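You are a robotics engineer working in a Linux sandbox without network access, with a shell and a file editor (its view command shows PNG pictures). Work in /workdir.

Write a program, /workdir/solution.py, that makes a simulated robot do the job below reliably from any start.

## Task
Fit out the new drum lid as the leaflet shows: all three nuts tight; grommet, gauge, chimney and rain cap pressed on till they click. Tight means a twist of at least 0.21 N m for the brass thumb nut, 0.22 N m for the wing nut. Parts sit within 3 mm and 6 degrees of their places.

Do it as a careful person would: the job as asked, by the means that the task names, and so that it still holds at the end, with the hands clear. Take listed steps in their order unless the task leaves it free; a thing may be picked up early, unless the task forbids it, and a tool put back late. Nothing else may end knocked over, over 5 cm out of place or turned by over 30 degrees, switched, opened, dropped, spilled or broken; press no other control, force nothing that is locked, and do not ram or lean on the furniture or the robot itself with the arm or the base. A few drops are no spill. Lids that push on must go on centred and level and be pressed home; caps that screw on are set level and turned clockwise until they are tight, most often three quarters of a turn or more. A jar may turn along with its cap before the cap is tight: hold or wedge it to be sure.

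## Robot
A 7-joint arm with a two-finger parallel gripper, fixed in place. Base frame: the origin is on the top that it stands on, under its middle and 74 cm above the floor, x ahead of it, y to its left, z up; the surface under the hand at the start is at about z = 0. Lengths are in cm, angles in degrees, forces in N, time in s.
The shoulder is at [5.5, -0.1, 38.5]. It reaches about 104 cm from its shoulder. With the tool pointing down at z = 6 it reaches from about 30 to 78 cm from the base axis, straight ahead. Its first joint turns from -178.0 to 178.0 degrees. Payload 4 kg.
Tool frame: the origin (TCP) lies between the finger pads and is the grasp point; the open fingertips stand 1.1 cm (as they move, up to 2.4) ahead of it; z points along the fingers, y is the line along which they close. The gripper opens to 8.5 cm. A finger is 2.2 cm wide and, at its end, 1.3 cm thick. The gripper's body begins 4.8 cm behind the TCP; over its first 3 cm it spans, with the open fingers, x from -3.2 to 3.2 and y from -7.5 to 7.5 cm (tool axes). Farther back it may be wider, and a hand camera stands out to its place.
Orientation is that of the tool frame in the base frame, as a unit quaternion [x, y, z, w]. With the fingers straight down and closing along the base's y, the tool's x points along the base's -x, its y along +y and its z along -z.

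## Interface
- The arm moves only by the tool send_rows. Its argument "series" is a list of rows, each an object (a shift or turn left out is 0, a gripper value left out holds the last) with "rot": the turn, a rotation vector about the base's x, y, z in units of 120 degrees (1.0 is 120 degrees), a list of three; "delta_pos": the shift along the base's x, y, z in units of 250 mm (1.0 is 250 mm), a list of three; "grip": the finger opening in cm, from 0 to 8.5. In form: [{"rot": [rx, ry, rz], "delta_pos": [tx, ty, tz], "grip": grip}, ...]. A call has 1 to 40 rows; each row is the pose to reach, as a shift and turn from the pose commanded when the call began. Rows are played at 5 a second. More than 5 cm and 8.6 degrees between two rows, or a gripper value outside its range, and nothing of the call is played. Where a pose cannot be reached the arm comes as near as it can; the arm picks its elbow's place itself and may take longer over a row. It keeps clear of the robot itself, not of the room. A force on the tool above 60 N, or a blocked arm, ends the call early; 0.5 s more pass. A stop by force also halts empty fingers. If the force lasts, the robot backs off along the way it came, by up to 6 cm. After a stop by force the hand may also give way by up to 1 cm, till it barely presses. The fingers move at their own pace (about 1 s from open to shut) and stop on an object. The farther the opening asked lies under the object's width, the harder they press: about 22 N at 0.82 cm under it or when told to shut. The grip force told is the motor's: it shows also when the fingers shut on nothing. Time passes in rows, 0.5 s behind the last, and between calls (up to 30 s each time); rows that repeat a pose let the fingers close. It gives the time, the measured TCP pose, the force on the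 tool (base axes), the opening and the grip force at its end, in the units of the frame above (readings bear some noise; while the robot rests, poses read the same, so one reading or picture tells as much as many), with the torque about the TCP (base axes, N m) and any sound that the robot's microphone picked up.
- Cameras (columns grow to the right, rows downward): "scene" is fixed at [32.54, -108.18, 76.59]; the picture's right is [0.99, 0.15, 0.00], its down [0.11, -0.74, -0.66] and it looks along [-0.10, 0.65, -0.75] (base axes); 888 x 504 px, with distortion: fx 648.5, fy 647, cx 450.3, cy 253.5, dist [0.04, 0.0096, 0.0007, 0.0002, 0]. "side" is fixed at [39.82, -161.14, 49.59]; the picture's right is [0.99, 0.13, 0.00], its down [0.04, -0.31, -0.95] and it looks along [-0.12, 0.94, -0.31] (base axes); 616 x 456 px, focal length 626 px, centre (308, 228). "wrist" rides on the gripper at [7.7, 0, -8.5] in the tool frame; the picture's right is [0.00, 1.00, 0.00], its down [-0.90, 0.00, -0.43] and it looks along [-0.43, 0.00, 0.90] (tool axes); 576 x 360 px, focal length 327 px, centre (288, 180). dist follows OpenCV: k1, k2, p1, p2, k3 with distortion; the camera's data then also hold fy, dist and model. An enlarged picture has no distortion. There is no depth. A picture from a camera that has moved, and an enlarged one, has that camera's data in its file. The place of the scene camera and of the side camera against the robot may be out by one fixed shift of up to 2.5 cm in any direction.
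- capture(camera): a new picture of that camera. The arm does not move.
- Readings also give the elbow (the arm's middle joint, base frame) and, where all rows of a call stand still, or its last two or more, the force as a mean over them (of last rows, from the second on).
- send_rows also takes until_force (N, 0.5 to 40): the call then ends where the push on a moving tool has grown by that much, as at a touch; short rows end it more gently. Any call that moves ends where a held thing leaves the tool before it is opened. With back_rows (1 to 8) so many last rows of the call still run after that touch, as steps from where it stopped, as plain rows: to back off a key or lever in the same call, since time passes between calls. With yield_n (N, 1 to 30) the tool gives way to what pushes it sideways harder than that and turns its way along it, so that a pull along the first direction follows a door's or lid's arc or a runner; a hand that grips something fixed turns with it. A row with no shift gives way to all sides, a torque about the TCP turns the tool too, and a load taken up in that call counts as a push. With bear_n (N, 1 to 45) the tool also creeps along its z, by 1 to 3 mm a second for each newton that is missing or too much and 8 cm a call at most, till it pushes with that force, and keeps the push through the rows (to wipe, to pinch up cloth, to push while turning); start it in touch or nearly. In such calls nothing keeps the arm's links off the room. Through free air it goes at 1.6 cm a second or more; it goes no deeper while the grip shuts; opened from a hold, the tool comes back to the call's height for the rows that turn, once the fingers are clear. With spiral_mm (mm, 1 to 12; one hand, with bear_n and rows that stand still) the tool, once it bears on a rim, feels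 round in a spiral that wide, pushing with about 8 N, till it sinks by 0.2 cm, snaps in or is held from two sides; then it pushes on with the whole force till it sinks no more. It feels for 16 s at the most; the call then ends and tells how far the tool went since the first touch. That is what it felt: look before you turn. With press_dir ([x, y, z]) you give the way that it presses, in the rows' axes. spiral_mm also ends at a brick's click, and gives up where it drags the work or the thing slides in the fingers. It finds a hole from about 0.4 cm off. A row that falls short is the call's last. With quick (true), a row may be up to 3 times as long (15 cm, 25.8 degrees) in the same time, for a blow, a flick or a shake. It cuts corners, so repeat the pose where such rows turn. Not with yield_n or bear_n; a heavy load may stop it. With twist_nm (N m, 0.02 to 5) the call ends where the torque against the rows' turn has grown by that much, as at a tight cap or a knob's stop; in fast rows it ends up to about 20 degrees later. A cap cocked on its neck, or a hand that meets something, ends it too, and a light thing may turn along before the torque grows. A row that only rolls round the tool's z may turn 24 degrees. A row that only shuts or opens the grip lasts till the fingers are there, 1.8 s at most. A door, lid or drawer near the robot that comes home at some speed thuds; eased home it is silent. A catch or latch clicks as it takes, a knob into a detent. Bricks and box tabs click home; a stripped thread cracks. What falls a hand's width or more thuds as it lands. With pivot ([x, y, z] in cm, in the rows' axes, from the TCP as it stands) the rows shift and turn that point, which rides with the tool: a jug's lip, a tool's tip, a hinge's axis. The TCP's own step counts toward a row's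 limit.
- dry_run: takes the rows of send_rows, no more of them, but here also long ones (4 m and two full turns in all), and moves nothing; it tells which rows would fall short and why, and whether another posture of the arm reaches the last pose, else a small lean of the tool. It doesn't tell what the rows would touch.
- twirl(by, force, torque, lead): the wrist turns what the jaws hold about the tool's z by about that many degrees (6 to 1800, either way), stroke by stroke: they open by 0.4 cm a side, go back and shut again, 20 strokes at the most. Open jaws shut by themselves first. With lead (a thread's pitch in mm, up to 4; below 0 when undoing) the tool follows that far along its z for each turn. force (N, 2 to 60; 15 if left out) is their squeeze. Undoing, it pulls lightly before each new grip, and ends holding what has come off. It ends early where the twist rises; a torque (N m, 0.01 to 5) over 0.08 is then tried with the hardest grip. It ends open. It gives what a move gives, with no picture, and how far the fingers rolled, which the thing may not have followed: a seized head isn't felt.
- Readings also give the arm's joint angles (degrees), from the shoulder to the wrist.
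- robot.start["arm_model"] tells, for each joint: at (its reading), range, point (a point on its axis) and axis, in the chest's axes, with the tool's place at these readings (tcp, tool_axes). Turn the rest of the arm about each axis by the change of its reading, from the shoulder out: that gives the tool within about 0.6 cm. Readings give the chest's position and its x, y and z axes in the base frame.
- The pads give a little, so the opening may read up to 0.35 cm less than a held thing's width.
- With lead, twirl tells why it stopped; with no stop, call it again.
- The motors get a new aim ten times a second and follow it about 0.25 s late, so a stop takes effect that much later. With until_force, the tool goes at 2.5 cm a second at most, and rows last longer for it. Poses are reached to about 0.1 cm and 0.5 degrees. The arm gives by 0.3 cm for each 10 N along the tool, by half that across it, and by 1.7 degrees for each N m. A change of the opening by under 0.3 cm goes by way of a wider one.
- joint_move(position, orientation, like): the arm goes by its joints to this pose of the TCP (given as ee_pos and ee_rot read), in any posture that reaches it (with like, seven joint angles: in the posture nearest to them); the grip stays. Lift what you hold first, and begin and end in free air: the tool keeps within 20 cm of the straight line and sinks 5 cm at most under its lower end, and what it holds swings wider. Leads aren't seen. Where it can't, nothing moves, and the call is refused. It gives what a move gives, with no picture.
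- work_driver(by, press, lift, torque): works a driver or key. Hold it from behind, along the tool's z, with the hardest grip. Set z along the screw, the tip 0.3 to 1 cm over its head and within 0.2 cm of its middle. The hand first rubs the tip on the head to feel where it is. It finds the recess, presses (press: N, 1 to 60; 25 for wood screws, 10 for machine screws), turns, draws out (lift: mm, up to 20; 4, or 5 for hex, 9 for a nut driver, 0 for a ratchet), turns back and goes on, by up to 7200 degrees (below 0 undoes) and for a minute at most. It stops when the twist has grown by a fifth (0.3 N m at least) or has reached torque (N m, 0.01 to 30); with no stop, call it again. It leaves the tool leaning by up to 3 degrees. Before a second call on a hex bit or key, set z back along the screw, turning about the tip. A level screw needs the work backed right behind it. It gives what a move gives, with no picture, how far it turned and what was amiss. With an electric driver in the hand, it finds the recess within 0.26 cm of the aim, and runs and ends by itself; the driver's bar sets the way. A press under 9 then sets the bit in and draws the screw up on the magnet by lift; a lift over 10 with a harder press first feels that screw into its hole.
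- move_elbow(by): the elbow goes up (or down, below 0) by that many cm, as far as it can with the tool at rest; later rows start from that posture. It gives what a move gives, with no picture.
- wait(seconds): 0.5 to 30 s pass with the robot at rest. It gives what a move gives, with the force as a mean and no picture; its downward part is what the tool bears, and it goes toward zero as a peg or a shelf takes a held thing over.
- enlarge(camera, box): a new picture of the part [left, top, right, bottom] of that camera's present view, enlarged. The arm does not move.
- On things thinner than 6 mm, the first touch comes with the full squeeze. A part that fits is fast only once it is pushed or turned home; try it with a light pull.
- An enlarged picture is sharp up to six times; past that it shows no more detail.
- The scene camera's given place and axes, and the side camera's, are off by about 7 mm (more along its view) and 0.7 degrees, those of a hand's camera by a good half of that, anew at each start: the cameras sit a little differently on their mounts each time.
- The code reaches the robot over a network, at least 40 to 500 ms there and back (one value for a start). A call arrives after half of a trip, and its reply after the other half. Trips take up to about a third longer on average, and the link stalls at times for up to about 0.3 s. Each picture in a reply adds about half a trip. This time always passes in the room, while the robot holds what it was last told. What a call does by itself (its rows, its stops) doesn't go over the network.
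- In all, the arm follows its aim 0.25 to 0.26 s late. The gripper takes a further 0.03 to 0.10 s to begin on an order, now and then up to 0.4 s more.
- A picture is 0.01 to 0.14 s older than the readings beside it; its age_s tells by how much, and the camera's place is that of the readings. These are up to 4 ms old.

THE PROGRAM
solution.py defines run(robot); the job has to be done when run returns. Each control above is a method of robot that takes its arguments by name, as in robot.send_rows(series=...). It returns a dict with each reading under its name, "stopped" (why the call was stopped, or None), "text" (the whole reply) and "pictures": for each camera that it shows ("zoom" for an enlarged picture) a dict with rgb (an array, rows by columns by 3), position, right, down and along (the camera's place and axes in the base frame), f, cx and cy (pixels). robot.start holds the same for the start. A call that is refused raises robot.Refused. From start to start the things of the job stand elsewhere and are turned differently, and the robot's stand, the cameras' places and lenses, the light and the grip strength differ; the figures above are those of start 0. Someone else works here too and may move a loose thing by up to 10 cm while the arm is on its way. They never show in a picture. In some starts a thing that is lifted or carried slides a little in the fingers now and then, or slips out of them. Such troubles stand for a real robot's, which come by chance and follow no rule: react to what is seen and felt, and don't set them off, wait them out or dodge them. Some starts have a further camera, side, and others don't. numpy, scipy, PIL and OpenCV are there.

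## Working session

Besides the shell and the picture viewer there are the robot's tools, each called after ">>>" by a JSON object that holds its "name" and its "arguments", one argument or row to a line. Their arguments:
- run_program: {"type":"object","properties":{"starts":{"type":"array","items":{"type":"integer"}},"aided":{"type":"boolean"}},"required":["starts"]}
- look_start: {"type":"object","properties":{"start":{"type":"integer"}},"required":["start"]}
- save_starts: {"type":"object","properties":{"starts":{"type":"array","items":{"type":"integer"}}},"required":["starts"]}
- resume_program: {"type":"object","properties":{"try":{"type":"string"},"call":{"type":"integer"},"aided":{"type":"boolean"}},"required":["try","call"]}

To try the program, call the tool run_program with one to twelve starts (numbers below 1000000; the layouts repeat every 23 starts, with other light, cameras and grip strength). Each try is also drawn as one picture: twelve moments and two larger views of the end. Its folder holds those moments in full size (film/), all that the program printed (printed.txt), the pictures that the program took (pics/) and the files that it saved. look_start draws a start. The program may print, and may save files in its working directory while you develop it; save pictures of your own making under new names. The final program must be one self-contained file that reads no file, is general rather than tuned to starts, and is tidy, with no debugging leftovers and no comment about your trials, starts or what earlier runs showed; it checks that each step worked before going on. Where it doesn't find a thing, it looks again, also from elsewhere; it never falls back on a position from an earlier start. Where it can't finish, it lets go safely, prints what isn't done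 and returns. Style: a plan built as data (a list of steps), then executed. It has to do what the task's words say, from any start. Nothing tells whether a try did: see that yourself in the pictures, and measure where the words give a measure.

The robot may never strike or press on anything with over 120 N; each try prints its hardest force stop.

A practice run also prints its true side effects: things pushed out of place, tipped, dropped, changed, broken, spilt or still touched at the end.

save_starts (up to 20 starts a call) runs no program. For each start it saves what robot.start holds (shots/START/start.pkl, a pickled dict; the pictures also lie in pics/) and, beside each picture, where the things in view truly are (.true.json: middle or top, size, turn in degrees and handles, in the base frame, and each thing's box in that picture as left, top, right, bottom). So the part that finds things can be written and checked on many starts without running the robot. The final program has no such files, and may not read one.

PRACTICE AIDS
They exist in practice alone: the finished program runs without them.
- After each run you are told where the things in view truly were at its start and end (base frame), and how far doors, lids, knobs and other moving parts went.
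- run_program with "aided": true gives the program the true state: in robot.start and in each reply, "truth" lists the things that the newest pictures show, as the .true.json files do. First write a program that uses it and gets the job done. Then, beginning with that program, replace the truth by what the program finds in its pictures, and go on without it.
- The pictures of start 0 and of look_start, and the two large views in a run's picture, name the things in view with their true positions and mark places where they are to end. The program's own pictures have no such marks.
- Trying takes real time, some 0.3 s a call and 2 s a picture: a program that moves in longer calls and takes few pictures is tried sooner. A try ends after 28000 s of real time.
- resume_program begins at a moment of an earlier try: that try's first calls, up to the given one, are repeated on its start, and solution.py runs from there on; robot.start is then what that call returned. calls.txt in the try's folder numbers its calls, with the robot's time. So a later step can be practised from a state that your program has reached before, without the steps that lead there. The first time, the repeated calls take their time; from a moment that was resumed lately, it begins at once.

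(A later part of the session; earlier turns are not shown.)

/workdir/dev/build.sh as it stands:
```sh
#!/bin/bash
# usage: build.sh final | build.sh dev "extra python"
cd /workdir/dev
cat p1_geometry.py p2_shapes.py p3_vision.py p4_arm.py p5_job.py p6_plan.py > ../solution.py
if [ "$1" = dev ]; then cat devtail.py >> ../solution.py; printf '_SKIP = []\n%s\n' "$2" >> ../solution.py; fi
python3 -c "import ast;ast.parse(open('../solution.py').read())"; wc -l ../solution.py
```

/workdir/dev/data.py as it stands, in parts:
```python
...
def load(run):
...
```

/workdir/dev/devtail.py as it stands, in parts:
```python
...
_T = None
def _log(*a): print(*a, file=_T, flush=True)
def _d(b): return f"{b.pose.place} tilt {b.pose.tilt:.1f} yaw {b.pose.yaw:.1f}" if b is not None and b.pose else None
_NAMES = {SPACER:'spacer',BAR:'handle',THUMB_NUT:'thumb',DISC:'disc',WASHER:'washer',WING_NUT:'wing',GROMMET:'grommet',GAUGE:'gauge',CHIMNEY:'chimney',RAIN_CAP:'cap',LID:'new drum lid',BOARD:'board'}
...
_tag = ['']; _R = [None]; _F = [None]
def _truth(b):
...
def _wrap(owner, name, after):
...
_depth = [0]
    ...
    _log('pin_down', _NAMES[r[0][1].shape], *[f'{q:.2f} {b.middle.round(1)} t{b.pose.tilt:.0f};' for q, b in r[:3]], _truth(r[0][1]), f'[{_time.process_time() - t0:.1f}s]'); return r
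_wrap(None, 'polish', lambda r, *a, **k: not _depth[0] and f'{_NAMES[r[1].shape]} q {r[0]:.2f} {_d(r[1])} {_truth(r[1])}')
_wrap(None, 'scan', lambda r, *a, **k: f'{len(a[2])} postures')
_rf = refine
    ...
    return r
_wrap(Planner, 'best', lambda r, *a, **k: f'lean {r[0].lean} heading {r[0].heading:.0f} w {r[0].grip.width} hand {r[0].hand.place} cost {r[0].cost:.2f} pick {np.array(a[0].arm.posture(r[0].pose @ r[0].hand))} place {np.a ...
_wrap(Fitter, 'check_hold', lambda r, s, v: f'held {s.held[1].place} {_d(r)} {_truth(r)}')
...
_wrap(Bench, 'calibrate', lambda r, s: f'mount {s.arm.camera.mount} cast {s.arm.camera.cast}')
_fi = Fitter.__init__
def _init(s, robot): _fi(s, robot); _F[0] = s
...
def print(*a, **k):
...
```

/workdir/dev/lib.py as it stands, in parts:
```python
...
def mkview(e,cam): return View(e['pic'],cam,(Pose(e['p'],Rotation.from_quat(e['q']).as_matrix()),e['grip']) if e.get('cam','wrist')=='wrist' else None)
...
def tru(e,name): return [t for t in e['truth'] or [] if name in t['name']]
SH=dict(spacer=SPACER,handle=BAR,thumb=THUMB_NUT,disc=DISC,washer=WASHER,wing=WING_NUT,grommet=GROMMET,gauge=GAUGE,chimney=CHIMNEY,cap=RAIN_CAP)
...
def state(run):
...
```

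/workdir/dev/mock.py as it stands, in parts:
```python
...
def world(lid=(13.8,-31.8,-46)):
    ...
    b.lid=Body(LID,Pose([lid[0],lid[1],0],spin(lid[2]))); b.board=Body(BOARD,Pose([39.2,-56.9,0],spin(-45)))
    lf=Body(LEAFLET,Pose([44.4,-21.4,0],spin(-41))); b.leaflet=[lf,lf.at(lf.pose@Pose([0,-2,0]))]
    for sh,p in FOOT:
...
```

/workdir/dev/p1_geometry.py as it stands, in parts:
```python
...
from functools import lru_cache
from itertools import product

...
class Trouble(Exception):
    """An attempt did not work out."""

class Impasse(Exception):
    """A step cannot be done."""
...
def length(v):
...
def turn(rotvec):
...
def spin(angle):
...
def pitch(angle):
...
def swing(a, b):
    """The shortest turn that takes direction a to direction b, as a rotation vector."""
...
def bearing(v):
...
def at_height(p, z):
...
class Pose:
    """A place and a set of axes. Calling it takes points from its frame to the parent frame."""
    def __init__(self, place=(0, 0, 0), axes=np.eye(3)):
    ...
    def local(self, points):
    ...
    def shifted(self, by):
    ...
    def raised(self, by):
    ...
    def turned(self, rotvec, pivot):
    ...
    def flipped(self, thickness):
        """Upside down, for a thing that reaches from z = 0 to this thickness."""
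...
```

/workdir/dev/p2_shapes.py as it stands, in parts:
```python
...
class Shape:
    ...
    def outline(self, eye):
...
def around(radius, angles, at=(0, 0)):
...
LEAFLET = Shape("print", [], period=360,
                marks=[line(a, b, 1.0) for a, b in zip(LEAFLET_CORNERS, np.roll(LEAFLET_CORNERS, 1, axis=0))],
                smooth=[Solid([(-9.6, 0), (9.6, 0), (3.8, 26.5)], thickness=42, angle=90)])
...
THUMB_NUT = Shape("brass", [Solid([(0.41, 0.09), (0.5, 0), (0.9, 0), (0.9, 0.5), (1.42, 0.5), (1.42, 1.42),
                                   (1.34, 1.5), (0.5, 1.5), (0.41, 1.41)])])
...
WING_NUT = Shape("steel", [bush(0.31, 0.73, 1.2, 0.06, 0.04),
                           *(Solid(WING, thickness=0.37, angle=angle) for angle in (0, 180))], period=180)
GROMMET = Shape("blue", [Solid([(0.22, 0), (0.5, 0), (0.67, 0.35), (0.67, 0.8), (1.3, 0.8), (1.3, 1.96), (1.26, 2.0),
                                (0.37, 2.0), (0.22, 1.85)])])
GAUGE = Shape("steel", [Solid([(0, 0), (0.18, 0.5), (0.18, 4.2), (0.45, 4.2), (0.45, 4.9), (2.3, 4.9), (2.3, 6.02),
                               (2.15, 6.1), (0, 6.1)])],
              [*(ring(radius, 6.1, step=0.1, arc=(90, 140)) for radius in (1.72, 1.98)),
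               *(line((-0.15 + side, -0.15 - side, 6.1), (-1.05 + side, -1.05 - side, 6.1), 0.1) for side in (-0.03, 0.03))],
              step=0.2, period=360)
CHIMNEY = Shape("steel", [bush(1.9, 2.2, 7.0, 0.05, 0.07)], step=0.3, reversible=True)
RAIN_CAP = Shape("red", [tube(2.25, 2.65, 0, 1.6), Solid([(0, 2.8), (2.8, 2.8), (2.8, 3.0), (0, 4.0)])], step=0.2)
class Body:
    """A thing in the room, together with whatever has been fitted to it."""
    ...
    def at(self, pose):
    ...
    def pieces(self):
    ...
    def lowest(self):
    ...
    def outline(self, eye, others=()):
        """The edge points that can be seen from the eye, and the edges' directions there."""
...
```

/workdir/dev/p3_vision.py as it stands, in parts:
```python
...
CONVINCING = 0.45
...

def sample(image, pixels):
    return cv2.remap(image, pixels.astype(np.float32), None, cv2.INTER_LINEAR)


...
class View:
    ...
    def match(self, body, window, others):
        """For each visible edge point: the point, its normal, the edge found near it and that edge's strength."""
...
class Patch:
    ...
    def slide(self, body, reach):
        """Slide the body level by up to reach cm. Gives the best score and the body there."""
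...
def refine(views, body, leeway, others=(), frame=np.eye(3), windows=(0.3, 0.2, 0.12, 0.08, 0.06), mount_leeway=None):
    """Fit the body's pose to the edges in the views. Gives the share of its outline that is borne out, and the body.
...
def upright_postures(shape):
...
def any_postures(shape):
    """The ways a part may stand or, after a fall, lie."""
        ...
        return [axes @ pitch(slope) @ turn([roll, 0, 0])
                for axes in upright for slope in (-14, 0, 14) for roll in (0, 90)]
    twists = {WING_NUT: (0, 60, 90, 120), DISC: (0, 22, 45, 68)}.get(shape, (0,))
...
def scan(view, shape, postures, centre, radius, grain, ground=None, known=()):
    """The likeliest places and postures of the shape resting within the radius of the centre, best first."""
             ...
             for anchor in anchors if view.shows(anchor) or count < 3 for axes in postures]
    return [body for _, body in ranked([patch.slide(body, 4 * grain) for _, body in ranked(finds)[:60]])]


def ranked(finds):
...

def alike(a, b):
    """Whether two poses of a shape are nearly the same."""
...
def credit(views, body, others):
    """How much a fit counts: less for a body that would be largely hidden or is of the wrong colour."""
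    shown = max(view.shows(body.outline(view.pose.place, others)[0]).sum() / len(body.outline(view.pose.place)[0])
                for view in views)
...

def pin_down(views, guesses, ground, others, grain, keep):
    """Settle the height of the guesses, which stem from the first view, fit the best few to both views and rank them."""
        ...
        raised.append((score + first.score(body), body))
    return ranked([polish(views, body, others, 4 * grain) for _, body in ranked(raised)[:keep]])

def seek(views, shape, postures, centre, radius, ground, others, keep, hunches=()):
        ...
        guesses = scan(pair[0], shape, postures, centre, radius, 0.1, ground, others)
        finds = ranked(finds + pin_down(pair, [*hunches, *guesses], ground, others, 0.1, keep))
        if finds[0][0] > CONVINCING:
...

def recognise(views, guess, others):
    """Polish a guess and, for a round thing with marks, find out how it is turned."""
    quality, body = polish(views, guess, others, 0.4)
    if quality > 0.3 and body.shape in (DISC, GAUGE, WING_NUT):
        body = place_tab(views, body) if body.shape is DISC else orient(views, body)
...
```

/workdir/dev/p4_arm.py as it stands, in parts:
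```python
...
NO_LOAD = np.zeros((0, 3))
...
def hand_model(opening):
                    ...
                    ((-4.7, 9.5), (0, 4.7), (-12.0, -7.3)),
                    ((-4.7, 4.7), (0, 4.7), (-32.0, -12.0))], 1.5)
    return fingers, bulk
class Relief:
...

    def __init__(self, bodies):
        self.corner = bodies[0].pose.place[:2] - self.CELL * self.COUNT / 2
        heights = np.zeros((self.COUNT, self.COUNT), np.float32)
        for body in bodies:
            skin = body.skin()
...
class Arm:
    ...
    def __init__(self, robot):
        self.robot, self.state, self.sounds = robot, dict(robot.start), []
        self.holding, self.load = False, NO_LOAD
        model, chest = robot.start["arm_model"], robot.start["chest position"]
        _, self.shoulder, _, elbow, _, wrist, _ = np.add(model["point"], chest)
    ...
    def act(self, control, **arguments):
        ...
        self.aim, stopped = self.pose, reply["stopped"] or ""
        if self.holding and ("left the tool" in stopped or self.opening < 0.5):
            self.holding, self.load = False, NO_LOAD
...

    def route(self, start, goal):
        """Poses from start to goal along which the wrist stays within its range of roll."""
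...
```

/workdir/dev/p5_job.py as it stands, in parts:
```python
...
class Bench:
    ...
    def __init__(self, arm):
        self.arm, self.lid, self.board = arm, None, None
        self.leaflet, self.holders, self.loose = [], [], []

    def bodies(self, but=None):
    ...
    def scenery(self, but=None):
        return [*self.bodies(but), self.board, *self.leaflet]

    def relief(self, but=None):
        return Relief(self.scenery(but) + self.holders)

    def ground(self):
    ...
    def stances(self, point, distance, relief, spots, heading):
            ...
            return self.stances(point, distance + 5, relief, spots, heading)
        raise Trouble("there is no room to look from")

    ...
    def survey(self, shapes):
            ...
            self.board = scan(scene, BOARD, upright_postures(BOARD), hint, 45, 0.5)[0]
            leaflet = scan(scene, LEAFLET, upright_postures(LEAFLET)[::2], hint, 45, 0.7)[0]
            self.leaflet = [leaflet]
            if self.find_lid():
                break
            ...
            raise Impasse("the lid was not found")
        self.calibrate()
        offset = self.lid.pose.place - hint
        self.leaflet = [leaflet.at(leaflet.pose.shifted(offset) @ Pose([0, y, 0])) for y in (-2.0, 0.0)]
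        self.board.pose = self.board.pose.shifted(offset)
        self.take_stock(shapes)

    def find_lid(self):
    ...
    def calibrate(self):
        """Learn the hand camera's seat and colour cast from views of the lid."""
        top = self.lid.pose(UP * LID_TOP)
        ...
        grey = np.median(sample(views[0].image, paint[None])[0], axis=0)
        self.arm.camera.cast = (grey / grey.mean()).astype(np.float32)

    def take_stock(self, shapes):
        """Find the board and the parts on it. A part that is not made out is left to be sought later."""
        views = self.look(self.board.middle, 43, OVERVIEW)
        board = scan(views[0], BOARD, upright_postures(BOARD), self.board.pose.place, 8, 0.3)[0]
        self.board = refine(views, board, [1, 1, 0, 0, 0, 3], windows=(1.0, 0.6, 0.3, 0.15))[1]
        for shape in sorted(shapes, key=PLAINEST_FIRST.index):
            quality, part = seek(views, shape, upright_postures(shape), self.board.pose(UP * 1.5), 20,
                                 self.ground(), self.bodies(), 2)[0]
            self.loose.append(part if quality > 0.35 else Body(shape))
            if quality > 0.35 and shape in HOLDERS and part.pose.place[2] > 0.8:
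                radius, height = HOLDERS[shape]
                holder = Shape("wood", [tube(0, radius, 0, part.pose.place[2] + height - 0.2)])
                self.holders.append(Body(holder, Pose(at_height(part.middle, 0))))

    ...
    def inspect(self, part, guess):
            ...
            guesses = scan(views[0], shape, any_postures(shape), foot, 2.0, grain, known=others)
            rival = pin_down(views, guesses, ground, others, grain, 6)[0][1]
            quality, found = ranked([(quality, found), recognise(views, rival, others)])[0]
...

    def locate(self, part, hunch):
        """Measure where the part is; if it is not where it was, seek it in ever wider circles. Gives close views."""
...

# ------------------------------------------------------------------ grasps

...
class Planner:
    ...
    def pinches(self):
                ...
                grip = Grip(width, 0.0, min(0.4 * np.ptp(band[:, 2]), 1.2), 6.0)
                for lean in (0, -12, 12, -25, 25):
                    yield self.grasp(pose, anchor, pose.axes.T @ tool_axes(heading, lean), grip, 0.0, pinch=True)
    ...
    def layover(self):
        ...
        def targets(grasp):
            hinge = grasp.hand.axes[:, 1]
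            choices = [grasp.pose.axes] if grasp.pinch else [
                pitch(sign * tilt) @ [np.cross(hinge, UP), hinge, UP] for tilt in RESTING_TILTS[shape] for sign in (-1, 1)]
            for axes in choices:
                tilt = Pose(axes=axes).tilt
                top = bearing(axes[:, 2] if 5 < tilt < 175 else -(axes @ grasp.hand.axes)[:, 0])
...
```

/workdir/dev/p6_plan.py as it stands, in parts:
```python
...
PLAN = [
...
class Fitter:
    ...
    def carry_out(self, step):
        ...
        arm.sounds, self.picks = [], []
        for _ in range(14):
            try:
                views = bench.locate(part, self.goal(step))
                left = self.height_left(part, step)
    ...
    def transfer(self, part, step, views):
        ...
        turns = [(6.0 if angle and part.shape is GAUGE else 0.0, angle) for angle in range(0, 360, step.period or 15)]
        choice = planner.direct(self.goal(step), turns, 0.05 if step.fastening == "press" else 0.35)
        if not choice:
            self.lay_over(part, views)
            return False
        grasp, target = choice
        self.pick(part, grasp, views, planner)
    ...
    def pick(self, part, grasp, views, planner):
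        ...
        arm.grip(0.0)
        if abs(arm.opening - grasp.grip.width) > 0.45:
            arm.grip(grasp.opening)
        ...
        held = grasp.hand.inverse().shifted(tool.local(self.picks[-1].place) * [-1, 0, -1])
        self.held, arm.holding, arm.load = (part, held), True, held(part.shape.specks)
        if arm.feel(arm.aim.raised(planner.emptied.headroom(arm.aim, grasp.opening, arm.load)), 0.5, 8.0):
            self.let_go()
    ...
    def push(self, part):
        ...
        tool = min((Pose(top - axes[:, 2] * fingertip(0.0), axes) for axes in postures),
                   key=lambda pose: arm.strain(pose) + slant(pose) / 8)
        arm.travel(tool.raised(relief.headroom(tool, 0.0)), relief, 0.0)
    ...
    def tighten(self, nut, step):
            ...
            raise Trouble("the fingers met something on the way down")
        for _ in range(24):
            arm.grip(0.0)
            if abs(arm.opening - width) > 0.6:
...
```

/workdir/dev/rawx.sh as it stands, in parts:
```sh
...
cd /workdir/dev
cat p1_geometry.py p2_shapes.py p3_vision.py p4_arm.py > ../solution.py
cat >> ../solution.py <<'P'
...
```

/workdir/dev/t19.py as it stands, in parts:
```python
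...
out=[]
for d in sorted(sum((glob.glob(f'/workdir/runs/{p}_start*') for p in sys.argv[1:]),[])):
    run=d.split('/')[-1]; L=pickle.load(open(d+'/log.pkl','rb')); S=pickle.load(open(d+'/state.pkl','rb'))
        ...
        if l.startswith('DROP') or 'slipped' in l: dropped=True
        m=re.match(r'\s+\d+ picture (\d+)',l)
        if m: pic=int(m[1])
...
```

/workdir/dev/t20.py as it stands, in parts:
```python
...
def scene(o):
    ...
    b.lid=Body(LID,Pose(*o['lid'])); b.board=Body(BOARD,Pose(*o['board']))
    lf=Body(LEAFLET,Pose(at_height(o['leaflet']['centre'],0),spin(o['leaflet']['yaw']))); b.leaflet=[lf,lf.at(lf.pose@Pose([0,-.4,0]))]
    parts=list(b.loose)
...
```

```bash
cd /workdir/dev; python3 - <<'EOF'
s=open('p5_job.py').read()
s=s.replace('''            hinge = grasp.hand.axes[:, 1]
            choices = [grasp.pose.axes] if grasp.pinch else [
                pitch(sign * tilt) @ [np.cross(hinge, UP), hinge, UP] for tilt in RESTING_TILTS[shape] for sign in (-1, 1)]
            for axes in choices:
''','''            hinge, choices = grasp.hand.axes[:, 1], [grasp.pose.axes]
            if abs(hinge[2]) < 0.2:
                choices += [pitch(sign * tilt) @ spin(90 - bearing(hinge)) for tilt in RESTING_TILTS[shape] for sign in (-1, 1)]
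            for axes in choices:
''')
s=s.replace("for lean in (0, -12, 12, -25, 25):","for lean in range(-48, 49, 12):")
open('p5_job.py','w').write(s)
EOF
export OMP_NUM_THREADS=1; python3 t20.py wing gauge cap
```

```text
44 | start2 | cap | [ 33.9 -41.1   3.1] | t64 | OK  | L w5.6 s34/30 c2.3 ->t0 | D w5.6 s4/4 c0.3 | 4s
67 | start3 | cap | [ 35.9 -36.3   1.8] | t158 | OK  | L w5.6 s26/42 c5.6 ->t90 | D w5.6 s48/42 c4.7 | 2s
68 | start3 | cap | [ 43.1 -50.    3.5] | t87 | OK  | D w5.6 s39/48 c5.3 | 0s
69 | start3 | cap | [ 14.7 -23.2  12.7] | t18 | OK  | D w5.6 s9/12 c1.4 | 1s
93 | start5 | cap | [ 41.1 -34.4   1.9] | t176 | OK  | L w5.6 s41/48 c4.9 ->t90 | D w5.6 s48/42 c4.6 | 2s
127 | start9 | cap | [ 40.  -33.9   2.1] | t163 | OK  | L w5.6 s12/12 c4.2 ->t163 | L w5.6 s12/12 c3.4 ->t163 | L w5.6 s28/48 c4.6 ->t90 | D w5.6 s48/42 c4.2 | 8s
10 | start0 | gauge | [ 50.8 -50.3   2.2] | t66 | OK  | Lp w6.3 s0/0 c7.8 ->t66 | D w4.6 s18/48 c1.6 | 3s
22 | start1 | gauge | [ 46.7 -43.3   4.1] | t179 | OK  | L w0.4 s1/1 c3.8 ->t179 | L w0.4 s13/13 c2.9 ->t179 | L w0.4 s42/48 c5.3 ->t90 | D w4.6 s48/42 c4.4 | 16s
55 | start23 | gauge | [ 40.6 -34.7   3. ] | t179 | OK  | L w0.4 s1/1 c2.1 ->t179 | L w0.4 s47/42 c5.2 ->t90 | D w4.6 s42/48 c3.8 | 7s
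99 | start6 | gauge | [ 58.4 -51.    2.9] | t180 | OK  | L w0.4 s6/6 c2.7 ->t180 | L w0.4 s42/48 c5.4 ->t90 | D w4.6 s42/48 c3.8 | 5s
39 | start2 | wing | [  7.9 -42.6   5.7] | t100 | OK  | Lp w3.6 s36/39 c10.2 ->t25 | D w3.8 s25/0 c3.4 | 1s
53 | start23 | wing | [ 22.1 -51.1   0.6] | t92 | OK  | Lp w3.7 s0/2 c6.0 ->t90 | Lp w3.7 s24/41 c10.3 ->t25 | D w3.8 s25/0 c3.2 | 2s
87 | start5 | wing | [ 10.  -40.6   5.3] | t96 | BAD | NONE | 1s
124 | start9 | wing | [ 28.3 -60.7   2.1] | t7 | OK  | D w1.4 s7/0 c0.8 | 0s
```

```bash
cd /workdir/dev; for s in 0 1 2 3; do awk '/=====/{n=$2" "$3" "$4} /twist=0.12/{c[n]++} END{for(k in c) printf "%s:%d; ",k,c[k]; print ""}' ../runs/019_start$s/trace.txt; done; grep -h "the arm was stopped" ../runs/020_start*/printed.txt | cut -c1-200 | sort | uniq -c; grep -n -B3 "arm was stopped" ../runs/020_start23/trace.txt | cut -c1-260 | head -12; python3 - <<'EOF'
import pickle
L=pickle.load(open('/workdir/runs/020_start23/log.pkl','rb'))
print([t for e in L for t in e['truth'] or [] if 'leaflet' in t['name']][0]); print({t['name'] for e in L for t in e['truth'] or []})
EOF
```

```text
wing nut t:13; first thumb nut:13; second thumb nut:12; 
wing nut t:13; first thumb nut:13; second thumb nut:13; 
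wing nut t:13; first thumb nut:13; second thumb nut:13; 
wing nut t:13; first thumb nut:13; second thumb nut:12; 
      2 chimney: the arm was stopped: stopped in row 7: the arm was blocked (hand on something outside); the commanded pose is now the measured one; trying again
1073-    743 send 19 t 1836.6 [67.49, -35.84, 24.46] F [0.0, 0.0, 0.4] [-0.01, 0.01, -0.01] g 8.54 0.2 [-33, 63, -8, 32, 5, 80, 23]  
1074-    744 picture 172 zoom
1075-    745 send 8 t 1838.7 [65.5, -31.83, 24.86] F [-15.18, -54.89, 1.58] [0.22, -0.07, 0.06] g 8.54 0.0 [-36, 56, -14, 48, 6, 73, 16]  row 7: the arm was blocked (hand on some
1076:PRINT chimney: the arm was stopped: stopped in row 7: the arm was blocked (hand on something outside); the commanded pose is now the measured one; trying again
--
1166-    791 send 10 t 2082.1 [67.54, -35.91, 24.78] F [-0.16, -0.06, 0.14] [0.04, 0.0, -0.02] g 8.54 0.0 [-33, 63, -9, 31, 7, 82, 22]  
1167-    792 picture 195 zoom
1168-    793 send 8 t 2084.2 [65.65, -32.08, 25.18] F [-14.19, -52.06, 0.89] [0.15, -0.1, 0.01] g 8.54 0.7 [-36, 56, -14, 46, 6, 74, 16]  row 7: the arm was blocked (hand on some
1169:PRINT chimney: the arm was stopped: stopped in row 7: the arm was blocked (hand on something outside); the commanded pose is now the measured one; trying again
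{'name': 'leaflet', 'centre': [44.4, -21.4, 13.3], 'size': [42.0, 19.3, 26.5], 'yaw': -41.0, 'tilt': 0, 'foot_top_z': [0.0, 26.5]}
{'red rain cap', 'hardware board', 'chimney pipe', 'copper washer', 'leaflet', 'brown takeout box left outer wall', 'new drum lid', 'brown takeout box', 'wooden handle bar', 'brown takeout box front wall', 'brown takeout box right front ear', 'brown takeout box left front ear', 'steel spacer', 'brass thumb nut', 'brown takeout box right inner wall', 'pit gauge', 'blue grommet', 'brown takeout box left wall top', 'wing nut', 'brown takeout box right outer wall', 'damper disc'}
```

View /workdir/start0/pics/000_side.png

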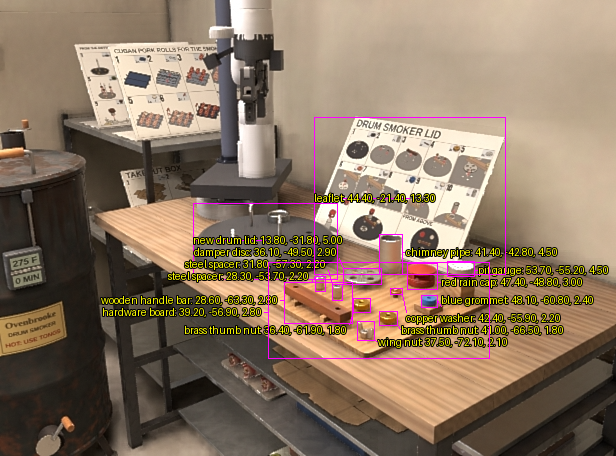

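```bash
cd /workdir/dev; python3 - <<'EOF'
def sub(path,pairs):
    s=open(path).read()
    for a,b in pairs:
        assert s.count(a)==1,(path,a,s.count(a))
        s=s.replace(a,b)
    open(path,'w').write(s)

sub('p4_arm.py',[
("(-32.0, -12.0)","(-36.0, -12.0)"),
('''    def __init__(self, bodies):
        self.corner = bodies[0].pose.place[:2] - self.CELL * self.COUNT / 2
        heights = np.zeros((self.COUNT, self.COUNT), np.float32)
''','''    def __init__(self, bodies, leaflet=None):
        self.corner = bodies[0].pose.place[:2] - self.CELL * self.COUNT / 2
        heights = np.zeros((self.COUNT, self.COUNT), np.float32)
        if leaflet:
            # The leaflet leans back, and the wall stands behind it.
            grid = self.corner + self.CELL * (np.moveaxis(np.indices(heights.shape), 0, -1) + 0.5)
            x, y = np.moveaxis((grid - leaflet.place[:2]) @ leaflet.axes[:2, :2], -1, 0)
            heights[:] = np.where(y > 7, 80, np.where(abs(x) < 23, np.maximum(2 * (y - LEAFLET.low[1]), 0), 0))
'''),
("self.holding, self.load = False, NO_LOAD\n        model","self.holding, self.load, self.empty_below = False, NO_LOAD, 0.0\n        model"),
('''"left the tool" in stopped or self.opening < 0.5)''','''"left the tool" in stopped or self.opening < self.empty_below)'''),
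('''    def route(self, start, goal):''','''    def hold(self, load):
        """Note that the fingers hold something, given as points in the tool frame."""
        self.holding, self.load, self.empty_below = True, load, min(0.5, self.opening / 3)

    def route(self, start, goal):'''),
])

sub('p5_job.py',[
('''        self.arm, self.lid, self.board = arm, None, None
        self.leaflet, self.holders, self.loose = [], [], []
''','''        self.arm, self.lid, self.board, self.leaflet = arm, None, None, None
        self.holders, self.loose, self.leaflet_margin = [], [], 2.0
'''),
("self.board, *self.leaflet]","self.board, self.leaflet]"),
("        return Relief(self.scenery(but) + self.holders)\n","        return Relief([*self.bodies(but), self.board, *self.holders], self.leaflet.pose @ Pose([0, -self.leaflet_margin, 0]))\n"),
('''            leaflet = scan(scene, LEAFLET, upright_postures(LEAFLET)[::2], hint, 45, 0.7)[0]
            self.leaflet = [leaflet]
''','''            self.leaflet = scan(scene, LEAFLET, upright_postures(LEAFLET)[::2], hint, 45, 0.7)[0]
'''),
('''        self.calibrate()
        offset = self.lid.pose.place - hint
        self.leaflet = [leaflet.at(leaflet.pose.shifted(offset) @ Pose([0, y, 0])) for y in (-2.0, 0.0)]
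        self.board.pose = self.board.pose.shifted(offset)
        self.take_stock(shapes)
''','''        views = self.calibrate()
        for body in (self.board, self.leaflet):
            body.pose = body.pose.shifted(self.lid.pose.place - hint)
        overview = self.look(self.board.middle, 43, OVERVIEW)
        self.measure_leaflet(views + overview)
        self.take_stock(shapes, overview)
'''),
('''colour cast from views of the lid."""''','''colour cast from views of the lid. Gives the views."""'''),
('''        self.arm.camera.cast = (grey / grey.mean()).astype(np.float32)

    def take_stock(self, shapes):
        """Find the board and the parts on it. A part that is not made out is left to be sought later."""
        views = self.look(self.board.middle, 43, OVERVIEW)
''','''        self.arm.camera.cast = (grey / grey.mean()).astype(np.float32)
        return views

    def measure_leaflet(self, views):
        """Fit the leaflet's edges; if that succeeds, the hand may go closer to it."""
        guesses = [self.leaflet.at(self.leaflet.pose @ Pose([x, y, 0], spin(yaw)))
                   for x, y, yaw in product((-3, 0, 3), (-2, 0, 2), (-3, 3))]
        quality, leaflet = ranked([refine(views, guess, [2, 2, 0, 0, 0, 4], windows=(2.0, 1.4, 1.0, 0.6, 0.3, 0.2))
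                                   for guess in guesses])[0]
        if quality > CONVINCING:
            self.leaflet, self.leaflet_margin = leaflet, 0.4

    def take_stock(self, shapes, views):
        """Find the board and the parts on it. A part that is not made out is left to be sought later."""
'''),
])
s=open('p5_job.py').read()
i=s.index('    def locate(self, part, hunch):'); j=s.index('# ------------------------------------------------------------------ grasps')
s=s[:i]+'''    def locate(self, part, hunches):
        """Measure where the part is; if it is not where it was, seek it. Gives close views."""
        last = part.middle if part.pose else self.board.middle
        resting_there = part.pose and part.lowest[2] < self.relief(but=part).height(last, 1) + 1.5
        guesses = [part.at(part.pose)] if resting_there else []
        for guess in chain(guesses, self.search(part, last, [part.at(pose) for pose in hunches])):
            with suppress(NoRoom):
                views = self.inspect(part, guess)
                if views:
                    return views
        raise Impasse("the part was not found")

    def search(self, part, last, hunches):
        """Look around where the part was last, then in ever wider circles. Yields guesses that deserve a close look."""
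        part.pose, ground = None, self.ground()
        middle = (self.lid.middle + self.board.middle) / 2
        places = sorted([self.lid.middle, middle, self.board.middle], key=lambda place: length(place - last))
        places += [at_height(place, 0) for place in around(28, range(0, 360, 60), middle)
                   if self.leaflet.pose.local(at_height(place, 0))[1] < -10]
        for place, distance, radius in [(last, 34, 14), *((place, 40, 17) for place in places)]:
            centre, finds = at_height(place, ground.height(place)), []
            with suppress(NoRoom):
                finds = seek(self.look(centre, distance, OVERVIEW), part.shape, any_postures(part.shape), centre, radius,
                             ground, self.scenery(), 6, hunches)
            yield from (guess for quality, guess in spread_out(finds, 2, 1) if quality > 0.3)
            if place is last and length((hunches[-1].middle - last)[:2]) < radius:
                yield hunches[-1]


'''+s[j:]
s=s.replace('raise Trouble("there is no room to look from")','raise NoRoom("there is no room to look from")')
open('p5_job.py','w').write(s)
sub('p1_geometry.py',[("from itertools import product","from itertools import chain, product"),
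('''class Impasse(Exception):''','''class NoRoom(Trouble):
    """The hand camera cannot be brought to see a spot."""


class Impasse(Exception):''')])

sub('p3_vision.py',[
("for roll in (0, 90)]","for roll in (0, 45, 90, 135)]"),
('''    return [body for _, body in ranked([patch.slide(body, 4 * grain) for _, body in ranked(finds)[:60]])]
''','''    finds = spread_out(finds, 60, 60 if count < 3 else 15)
    return [body for _, body in ranked([patch.slide(body, 4 * grain) for _, body in finds])]
'''),
('''def alike(a, b):''','''def spread_out(finds, count, each):
    """So many of the best finds, with no more than each of them at one place."""
    kept = []
    for score, body in ranked(finds):
        if sum(length(body.middle - other.middle) < min(0.7 * body.shape.size, 4.0) for _, other in kept) < each:
            kept.append((score, body))
        if len(kept) == count:
            break
    return kept


def alike(a, b):'''),
('''    """How much a fit counts: less for a body that would be largely hidden or is of the wrong colour."""
''','''    """How much a fit counts: less for a body that is largely hidden or of the wrong colour, nothing for a known one."""
    if any(shape is body.shape and length(pose(shape.middle) - body.middle) < 1.0
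           for other in others for shape, pose in other.pieces()):
        return 0.0
'''),
('''def recognise(views, guess, others):
    """Polish a guess and, for a round thing with marks, find out how it is turned."""
    quality, body = polish(views, guess, others, 0.4)
''','''def evidence(views, fit):
    """How much of the pictures a fit explains."""
    quality, body = fit
    return (quality - 0.3) * sum(len(body.outline(view.pose.place)[0]) for view in views)


def recognise(views, guess, others):
    """Polish a guess, check which way up it is and, for a round thing with marks, find out how it is turned."""
    quality, body = polish(views, guess, others, 0.4)
    if quality > 0.3 and body.shape in HEAD_HEIGHTS:
        overturned = polish(views, body.at(body.pose.flipped(2 * HEAD_HEIGHTS[body.shape])), others, 0.2)
        quality, body = max((quality, body), overturned, key=lambda fit: evidence(views, fit))
'''),
('''

def sample(image, pixels):''','''# Parts whose heads look much the same either way up, and the height of the head's middle.
HEAD_HEIGHTS = {THUMB_NUT: 1.0, GROMMET: 1.4, GAUGE: 5.5}


def sample(image, pixels):'''),
])
s=open('p3_vision.py').read()
s=s.replace("for _, body in ranked(raised)[:keep]])","for _, body in spread_out(raised, keep, each)])").replace("def pin_down(views, guesses, ground, others, grain, keep):","def pin_down(views, guesses, ground, others, grain, keep, each):").replace("ground, others, 0.1, keep))","ground, others, 0.1, keep, 3))")
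open('p3_vision.py','w').write(s)
sub('p5_job.py',[("others, grain, 6)[0][1]","others, grain, 6, 6)[0][1]")])

sub('p6_plan.py',[
("for _ in range(14):","for _ in range(12):"),
("views = bench.locate(part, self.goal(step))","views = bench.locate(part, [self.goal(step), self.goal(step).raised(step.entered)])"),
('''        choice = planner.direct(self.goal(step), turns, 0.05 if step.fastening == "press" else 0.35)
        if not choice:
            self.lay_over(part, views)
            return False
''','''        slack = 0.0 if step.fastening == "press" else max(0.3, (step.mouth - step.seat) / 2)
        choice = planner.direct(self.goal(step), turns, slack, 12 + 6 * len(self.picks))
        if not choice and planner.layover():
            self.lay_over(part, views)
            return False
        choice = choice or planner.direct(self.goal(step), turns, slack, np.inf)
        if not choice:
            raise Impasse("a part lies where the hand cannot take it")
'''),
("if abs(arm.opening - grasp.grip.width) > 0.45:","if abs(arm.opening - grasp.grip.width) > (0.6 * grasp.grip.width if grasp.pinch else 0.45):"),
("        self.held, arm.holding, arm.load = (part, held), True, held(part.shape.specks)\n","        self.held = part, held\n        arm.hold(held(part.shape.specks))\n"),
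("arm.strain(pose) + slant(pose) / 8","arm.strain(pose) + slant(pose.axes) / 8"),
("        for _ in range(24):\n            arm.grip(0.0)","        for _ in range(18):\n            arm.grip(0.0)"),
])
sub('mock.py',[("b.leaflet=[lf,lf.at(lf.pose@Pose([0,-2,0]))]","b.leaflet=lf; b.leaflet_margin=.4")])
sub('t20.py',[("b.leaflet=[lf,lf.at(lf.pose@Pose([0,-.4,0]))]","b.leaflet=lf")])
EOF
cat > t22.py <<'EOF'
# flip test on all close-up pairs of thumb nut, grommet, gauge
from lib import *
import re,glob
K={'thumb':'thumb','grommet':'grommet','gauge':'gauge'}
for d in sorted(sum((glob.glob(f'/workdir/runs/{p}') for p in sys.argv[1:]),[])):
    run=d.split('/')[-1]; L,cam,lid,board=state(run); step=None; done=set(); n=0; out=[]
    for l in open(d+'/trace.txt'):
        if l.startswith('====='): step=[p.name for p in PLAN if l[6:].startswith(p.name)][0]; k=[s.name for s in PLAN].index(step); lid.fitted=[Body(s.shape,Pose([*s.spot,s.seat])) for s in PLAN[:k]]
        m=re.match(r'\s+\d+ picture (\d+)',l)
        if m: pic=int(m[1])
        m=re.match(r'polish (thumb|grommet|gauge) q ([\d.]+) \[(.*?)\] tilt ([\d.]+) yaw ([-\d.]+) \| true-est \[(.*?)\] tilt (\S+)',l)
        if not m or float(m[2])<.4 or pic in done: continue
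        key=m[1]; place=np.array(m[3].split(),float); err=np.array(m[6].split(),float); T=tru(L[pic],key)
        if length(err)>1.5 and key!='gauge' or not T or length(err[:2])>1: continue
        sig=(step,*np.round(place,0))
        if sig in done: continue
        done|={pic,sig}
        mid=min((np.array(t['centre'])-err for t in T),key=lambda c:length(c-place)); tilt=float(m[4])
        axis=spin(bearing(mid-place))@pitch(tilt)@UP
        P=Pose(place,turn(swing(UP,axis))@spin(float(m[5])) if tilt<179.5 else turn([180,0,0])); views=[mkview(L[i],cam) for i in (pic-1,pic)]
        a=polish(views,Body(SH[key],P),[lid],.4); b=polish(views,a[1].at(a[1].pose.flipped(2*HEAD_HEIGHTS[SH[key]])),[lid],.2)
        right,wrong=sorted((a,b),key=lambda f:abs(f[1].pose.tilt-float(m[7]))); er,ew=evidence(views,right),evidence(views,wrong); n+=1
        if er<1.3*ew or float(m[7])>100: print(run,pic,key,'true tilt',m[7],f'right q{right[0]:.2f} t{right[1].pose.tilt:.0f} e{er:.0f} | wrong q{wrong[0]:.2f} t{wrong[1].pose.tilt:.0f} e{ew:.0f}','!!!' if ew>er else '',flush=True)
    print(run,n)
EOF
export OMP_NUM_THREADS=1; (timeout 560 python3 t22.py '020_start*' > /tmp/o1 2>&1 &  timeout 560 python3 t22.py '019_start*' > /tmp/o2 2>&1; wait); cat /tmp/o1 /tmp/o2
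```

```text
020_start0 4
020_start1 147 gauge true tilt 180 right q0.49 t179 e75 | wrong q0.41 t0 e53 
020_start1 10
020_start11 63 grommet true tilt 180 right q0.70 t180 e161 | wrong q0.83 t0 e185 !!!
020_start11 73 grommet true tilt 180 right q0.66 t180 e145 | wrong q0.82 t0 e184 !!!
020_start11 3
020_start2 9
020_start23 144 gauge true tilt 180 right q0.54 t179 e95 | wrong q0.41 t0 e54 
020_start23 11
020_start3 46 thumb true tilt 180 right q0.57 t178 e116 | wrong q0.58 t0 e113 
020_start3 53 thumb true tilt 180 right q0.56 t177 e115 | wrong q0.59 t0 e118 !!!
020_start3 58 thumb true tilt 180 right q0.54 t177 e110 | wrong q0.63 t0 e134 !!!
020_start3 79 thumb true tilt 180 right q0.55 t177 e112 | wrong q0.61 t0 e128 !!!
020_start3 8
020_start4 126 grommet true tilt 180 right q0.60 t180 e121 | wrong q0.72 t0 e148 !!!
020_start4 9
020_start5 153 gauge true tilt 180 right q0.43 t179 e53 | wrong q0.37 t0 e35 
020_start5 10
020_start6 76 gauge true tilt 180 right q0.46 t179 e65 | wrong q0.42 t0 e59 
020_start6 4
020_start7 4
020_start8 9
020_start9 66 thumb true tilt 180 right q0.58 t177 e121 | wrong q0.61 t0 e125 !!!
020_start9 71 thumb true tilt 180 right q0.57 t177 e124 | wrong q0.64 t0 e139 !!!
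020_start9 73 thumb true tilt 180 right q0.57 t177 e120 | wrong q0.63 t0 e137 !!!
020_start9 86 thumb true tilt 180 right q0.58 t177 e127 | wrong q0.62 t0 e129 !!!
020_start9 8
019_start0 4
019_start1 4
019_start11 8
019_start2 5
019_start3 8
019_start4 5
019_start5 10
019_start6 8
019_start7 0
019_start8 9
019_start9 4
```

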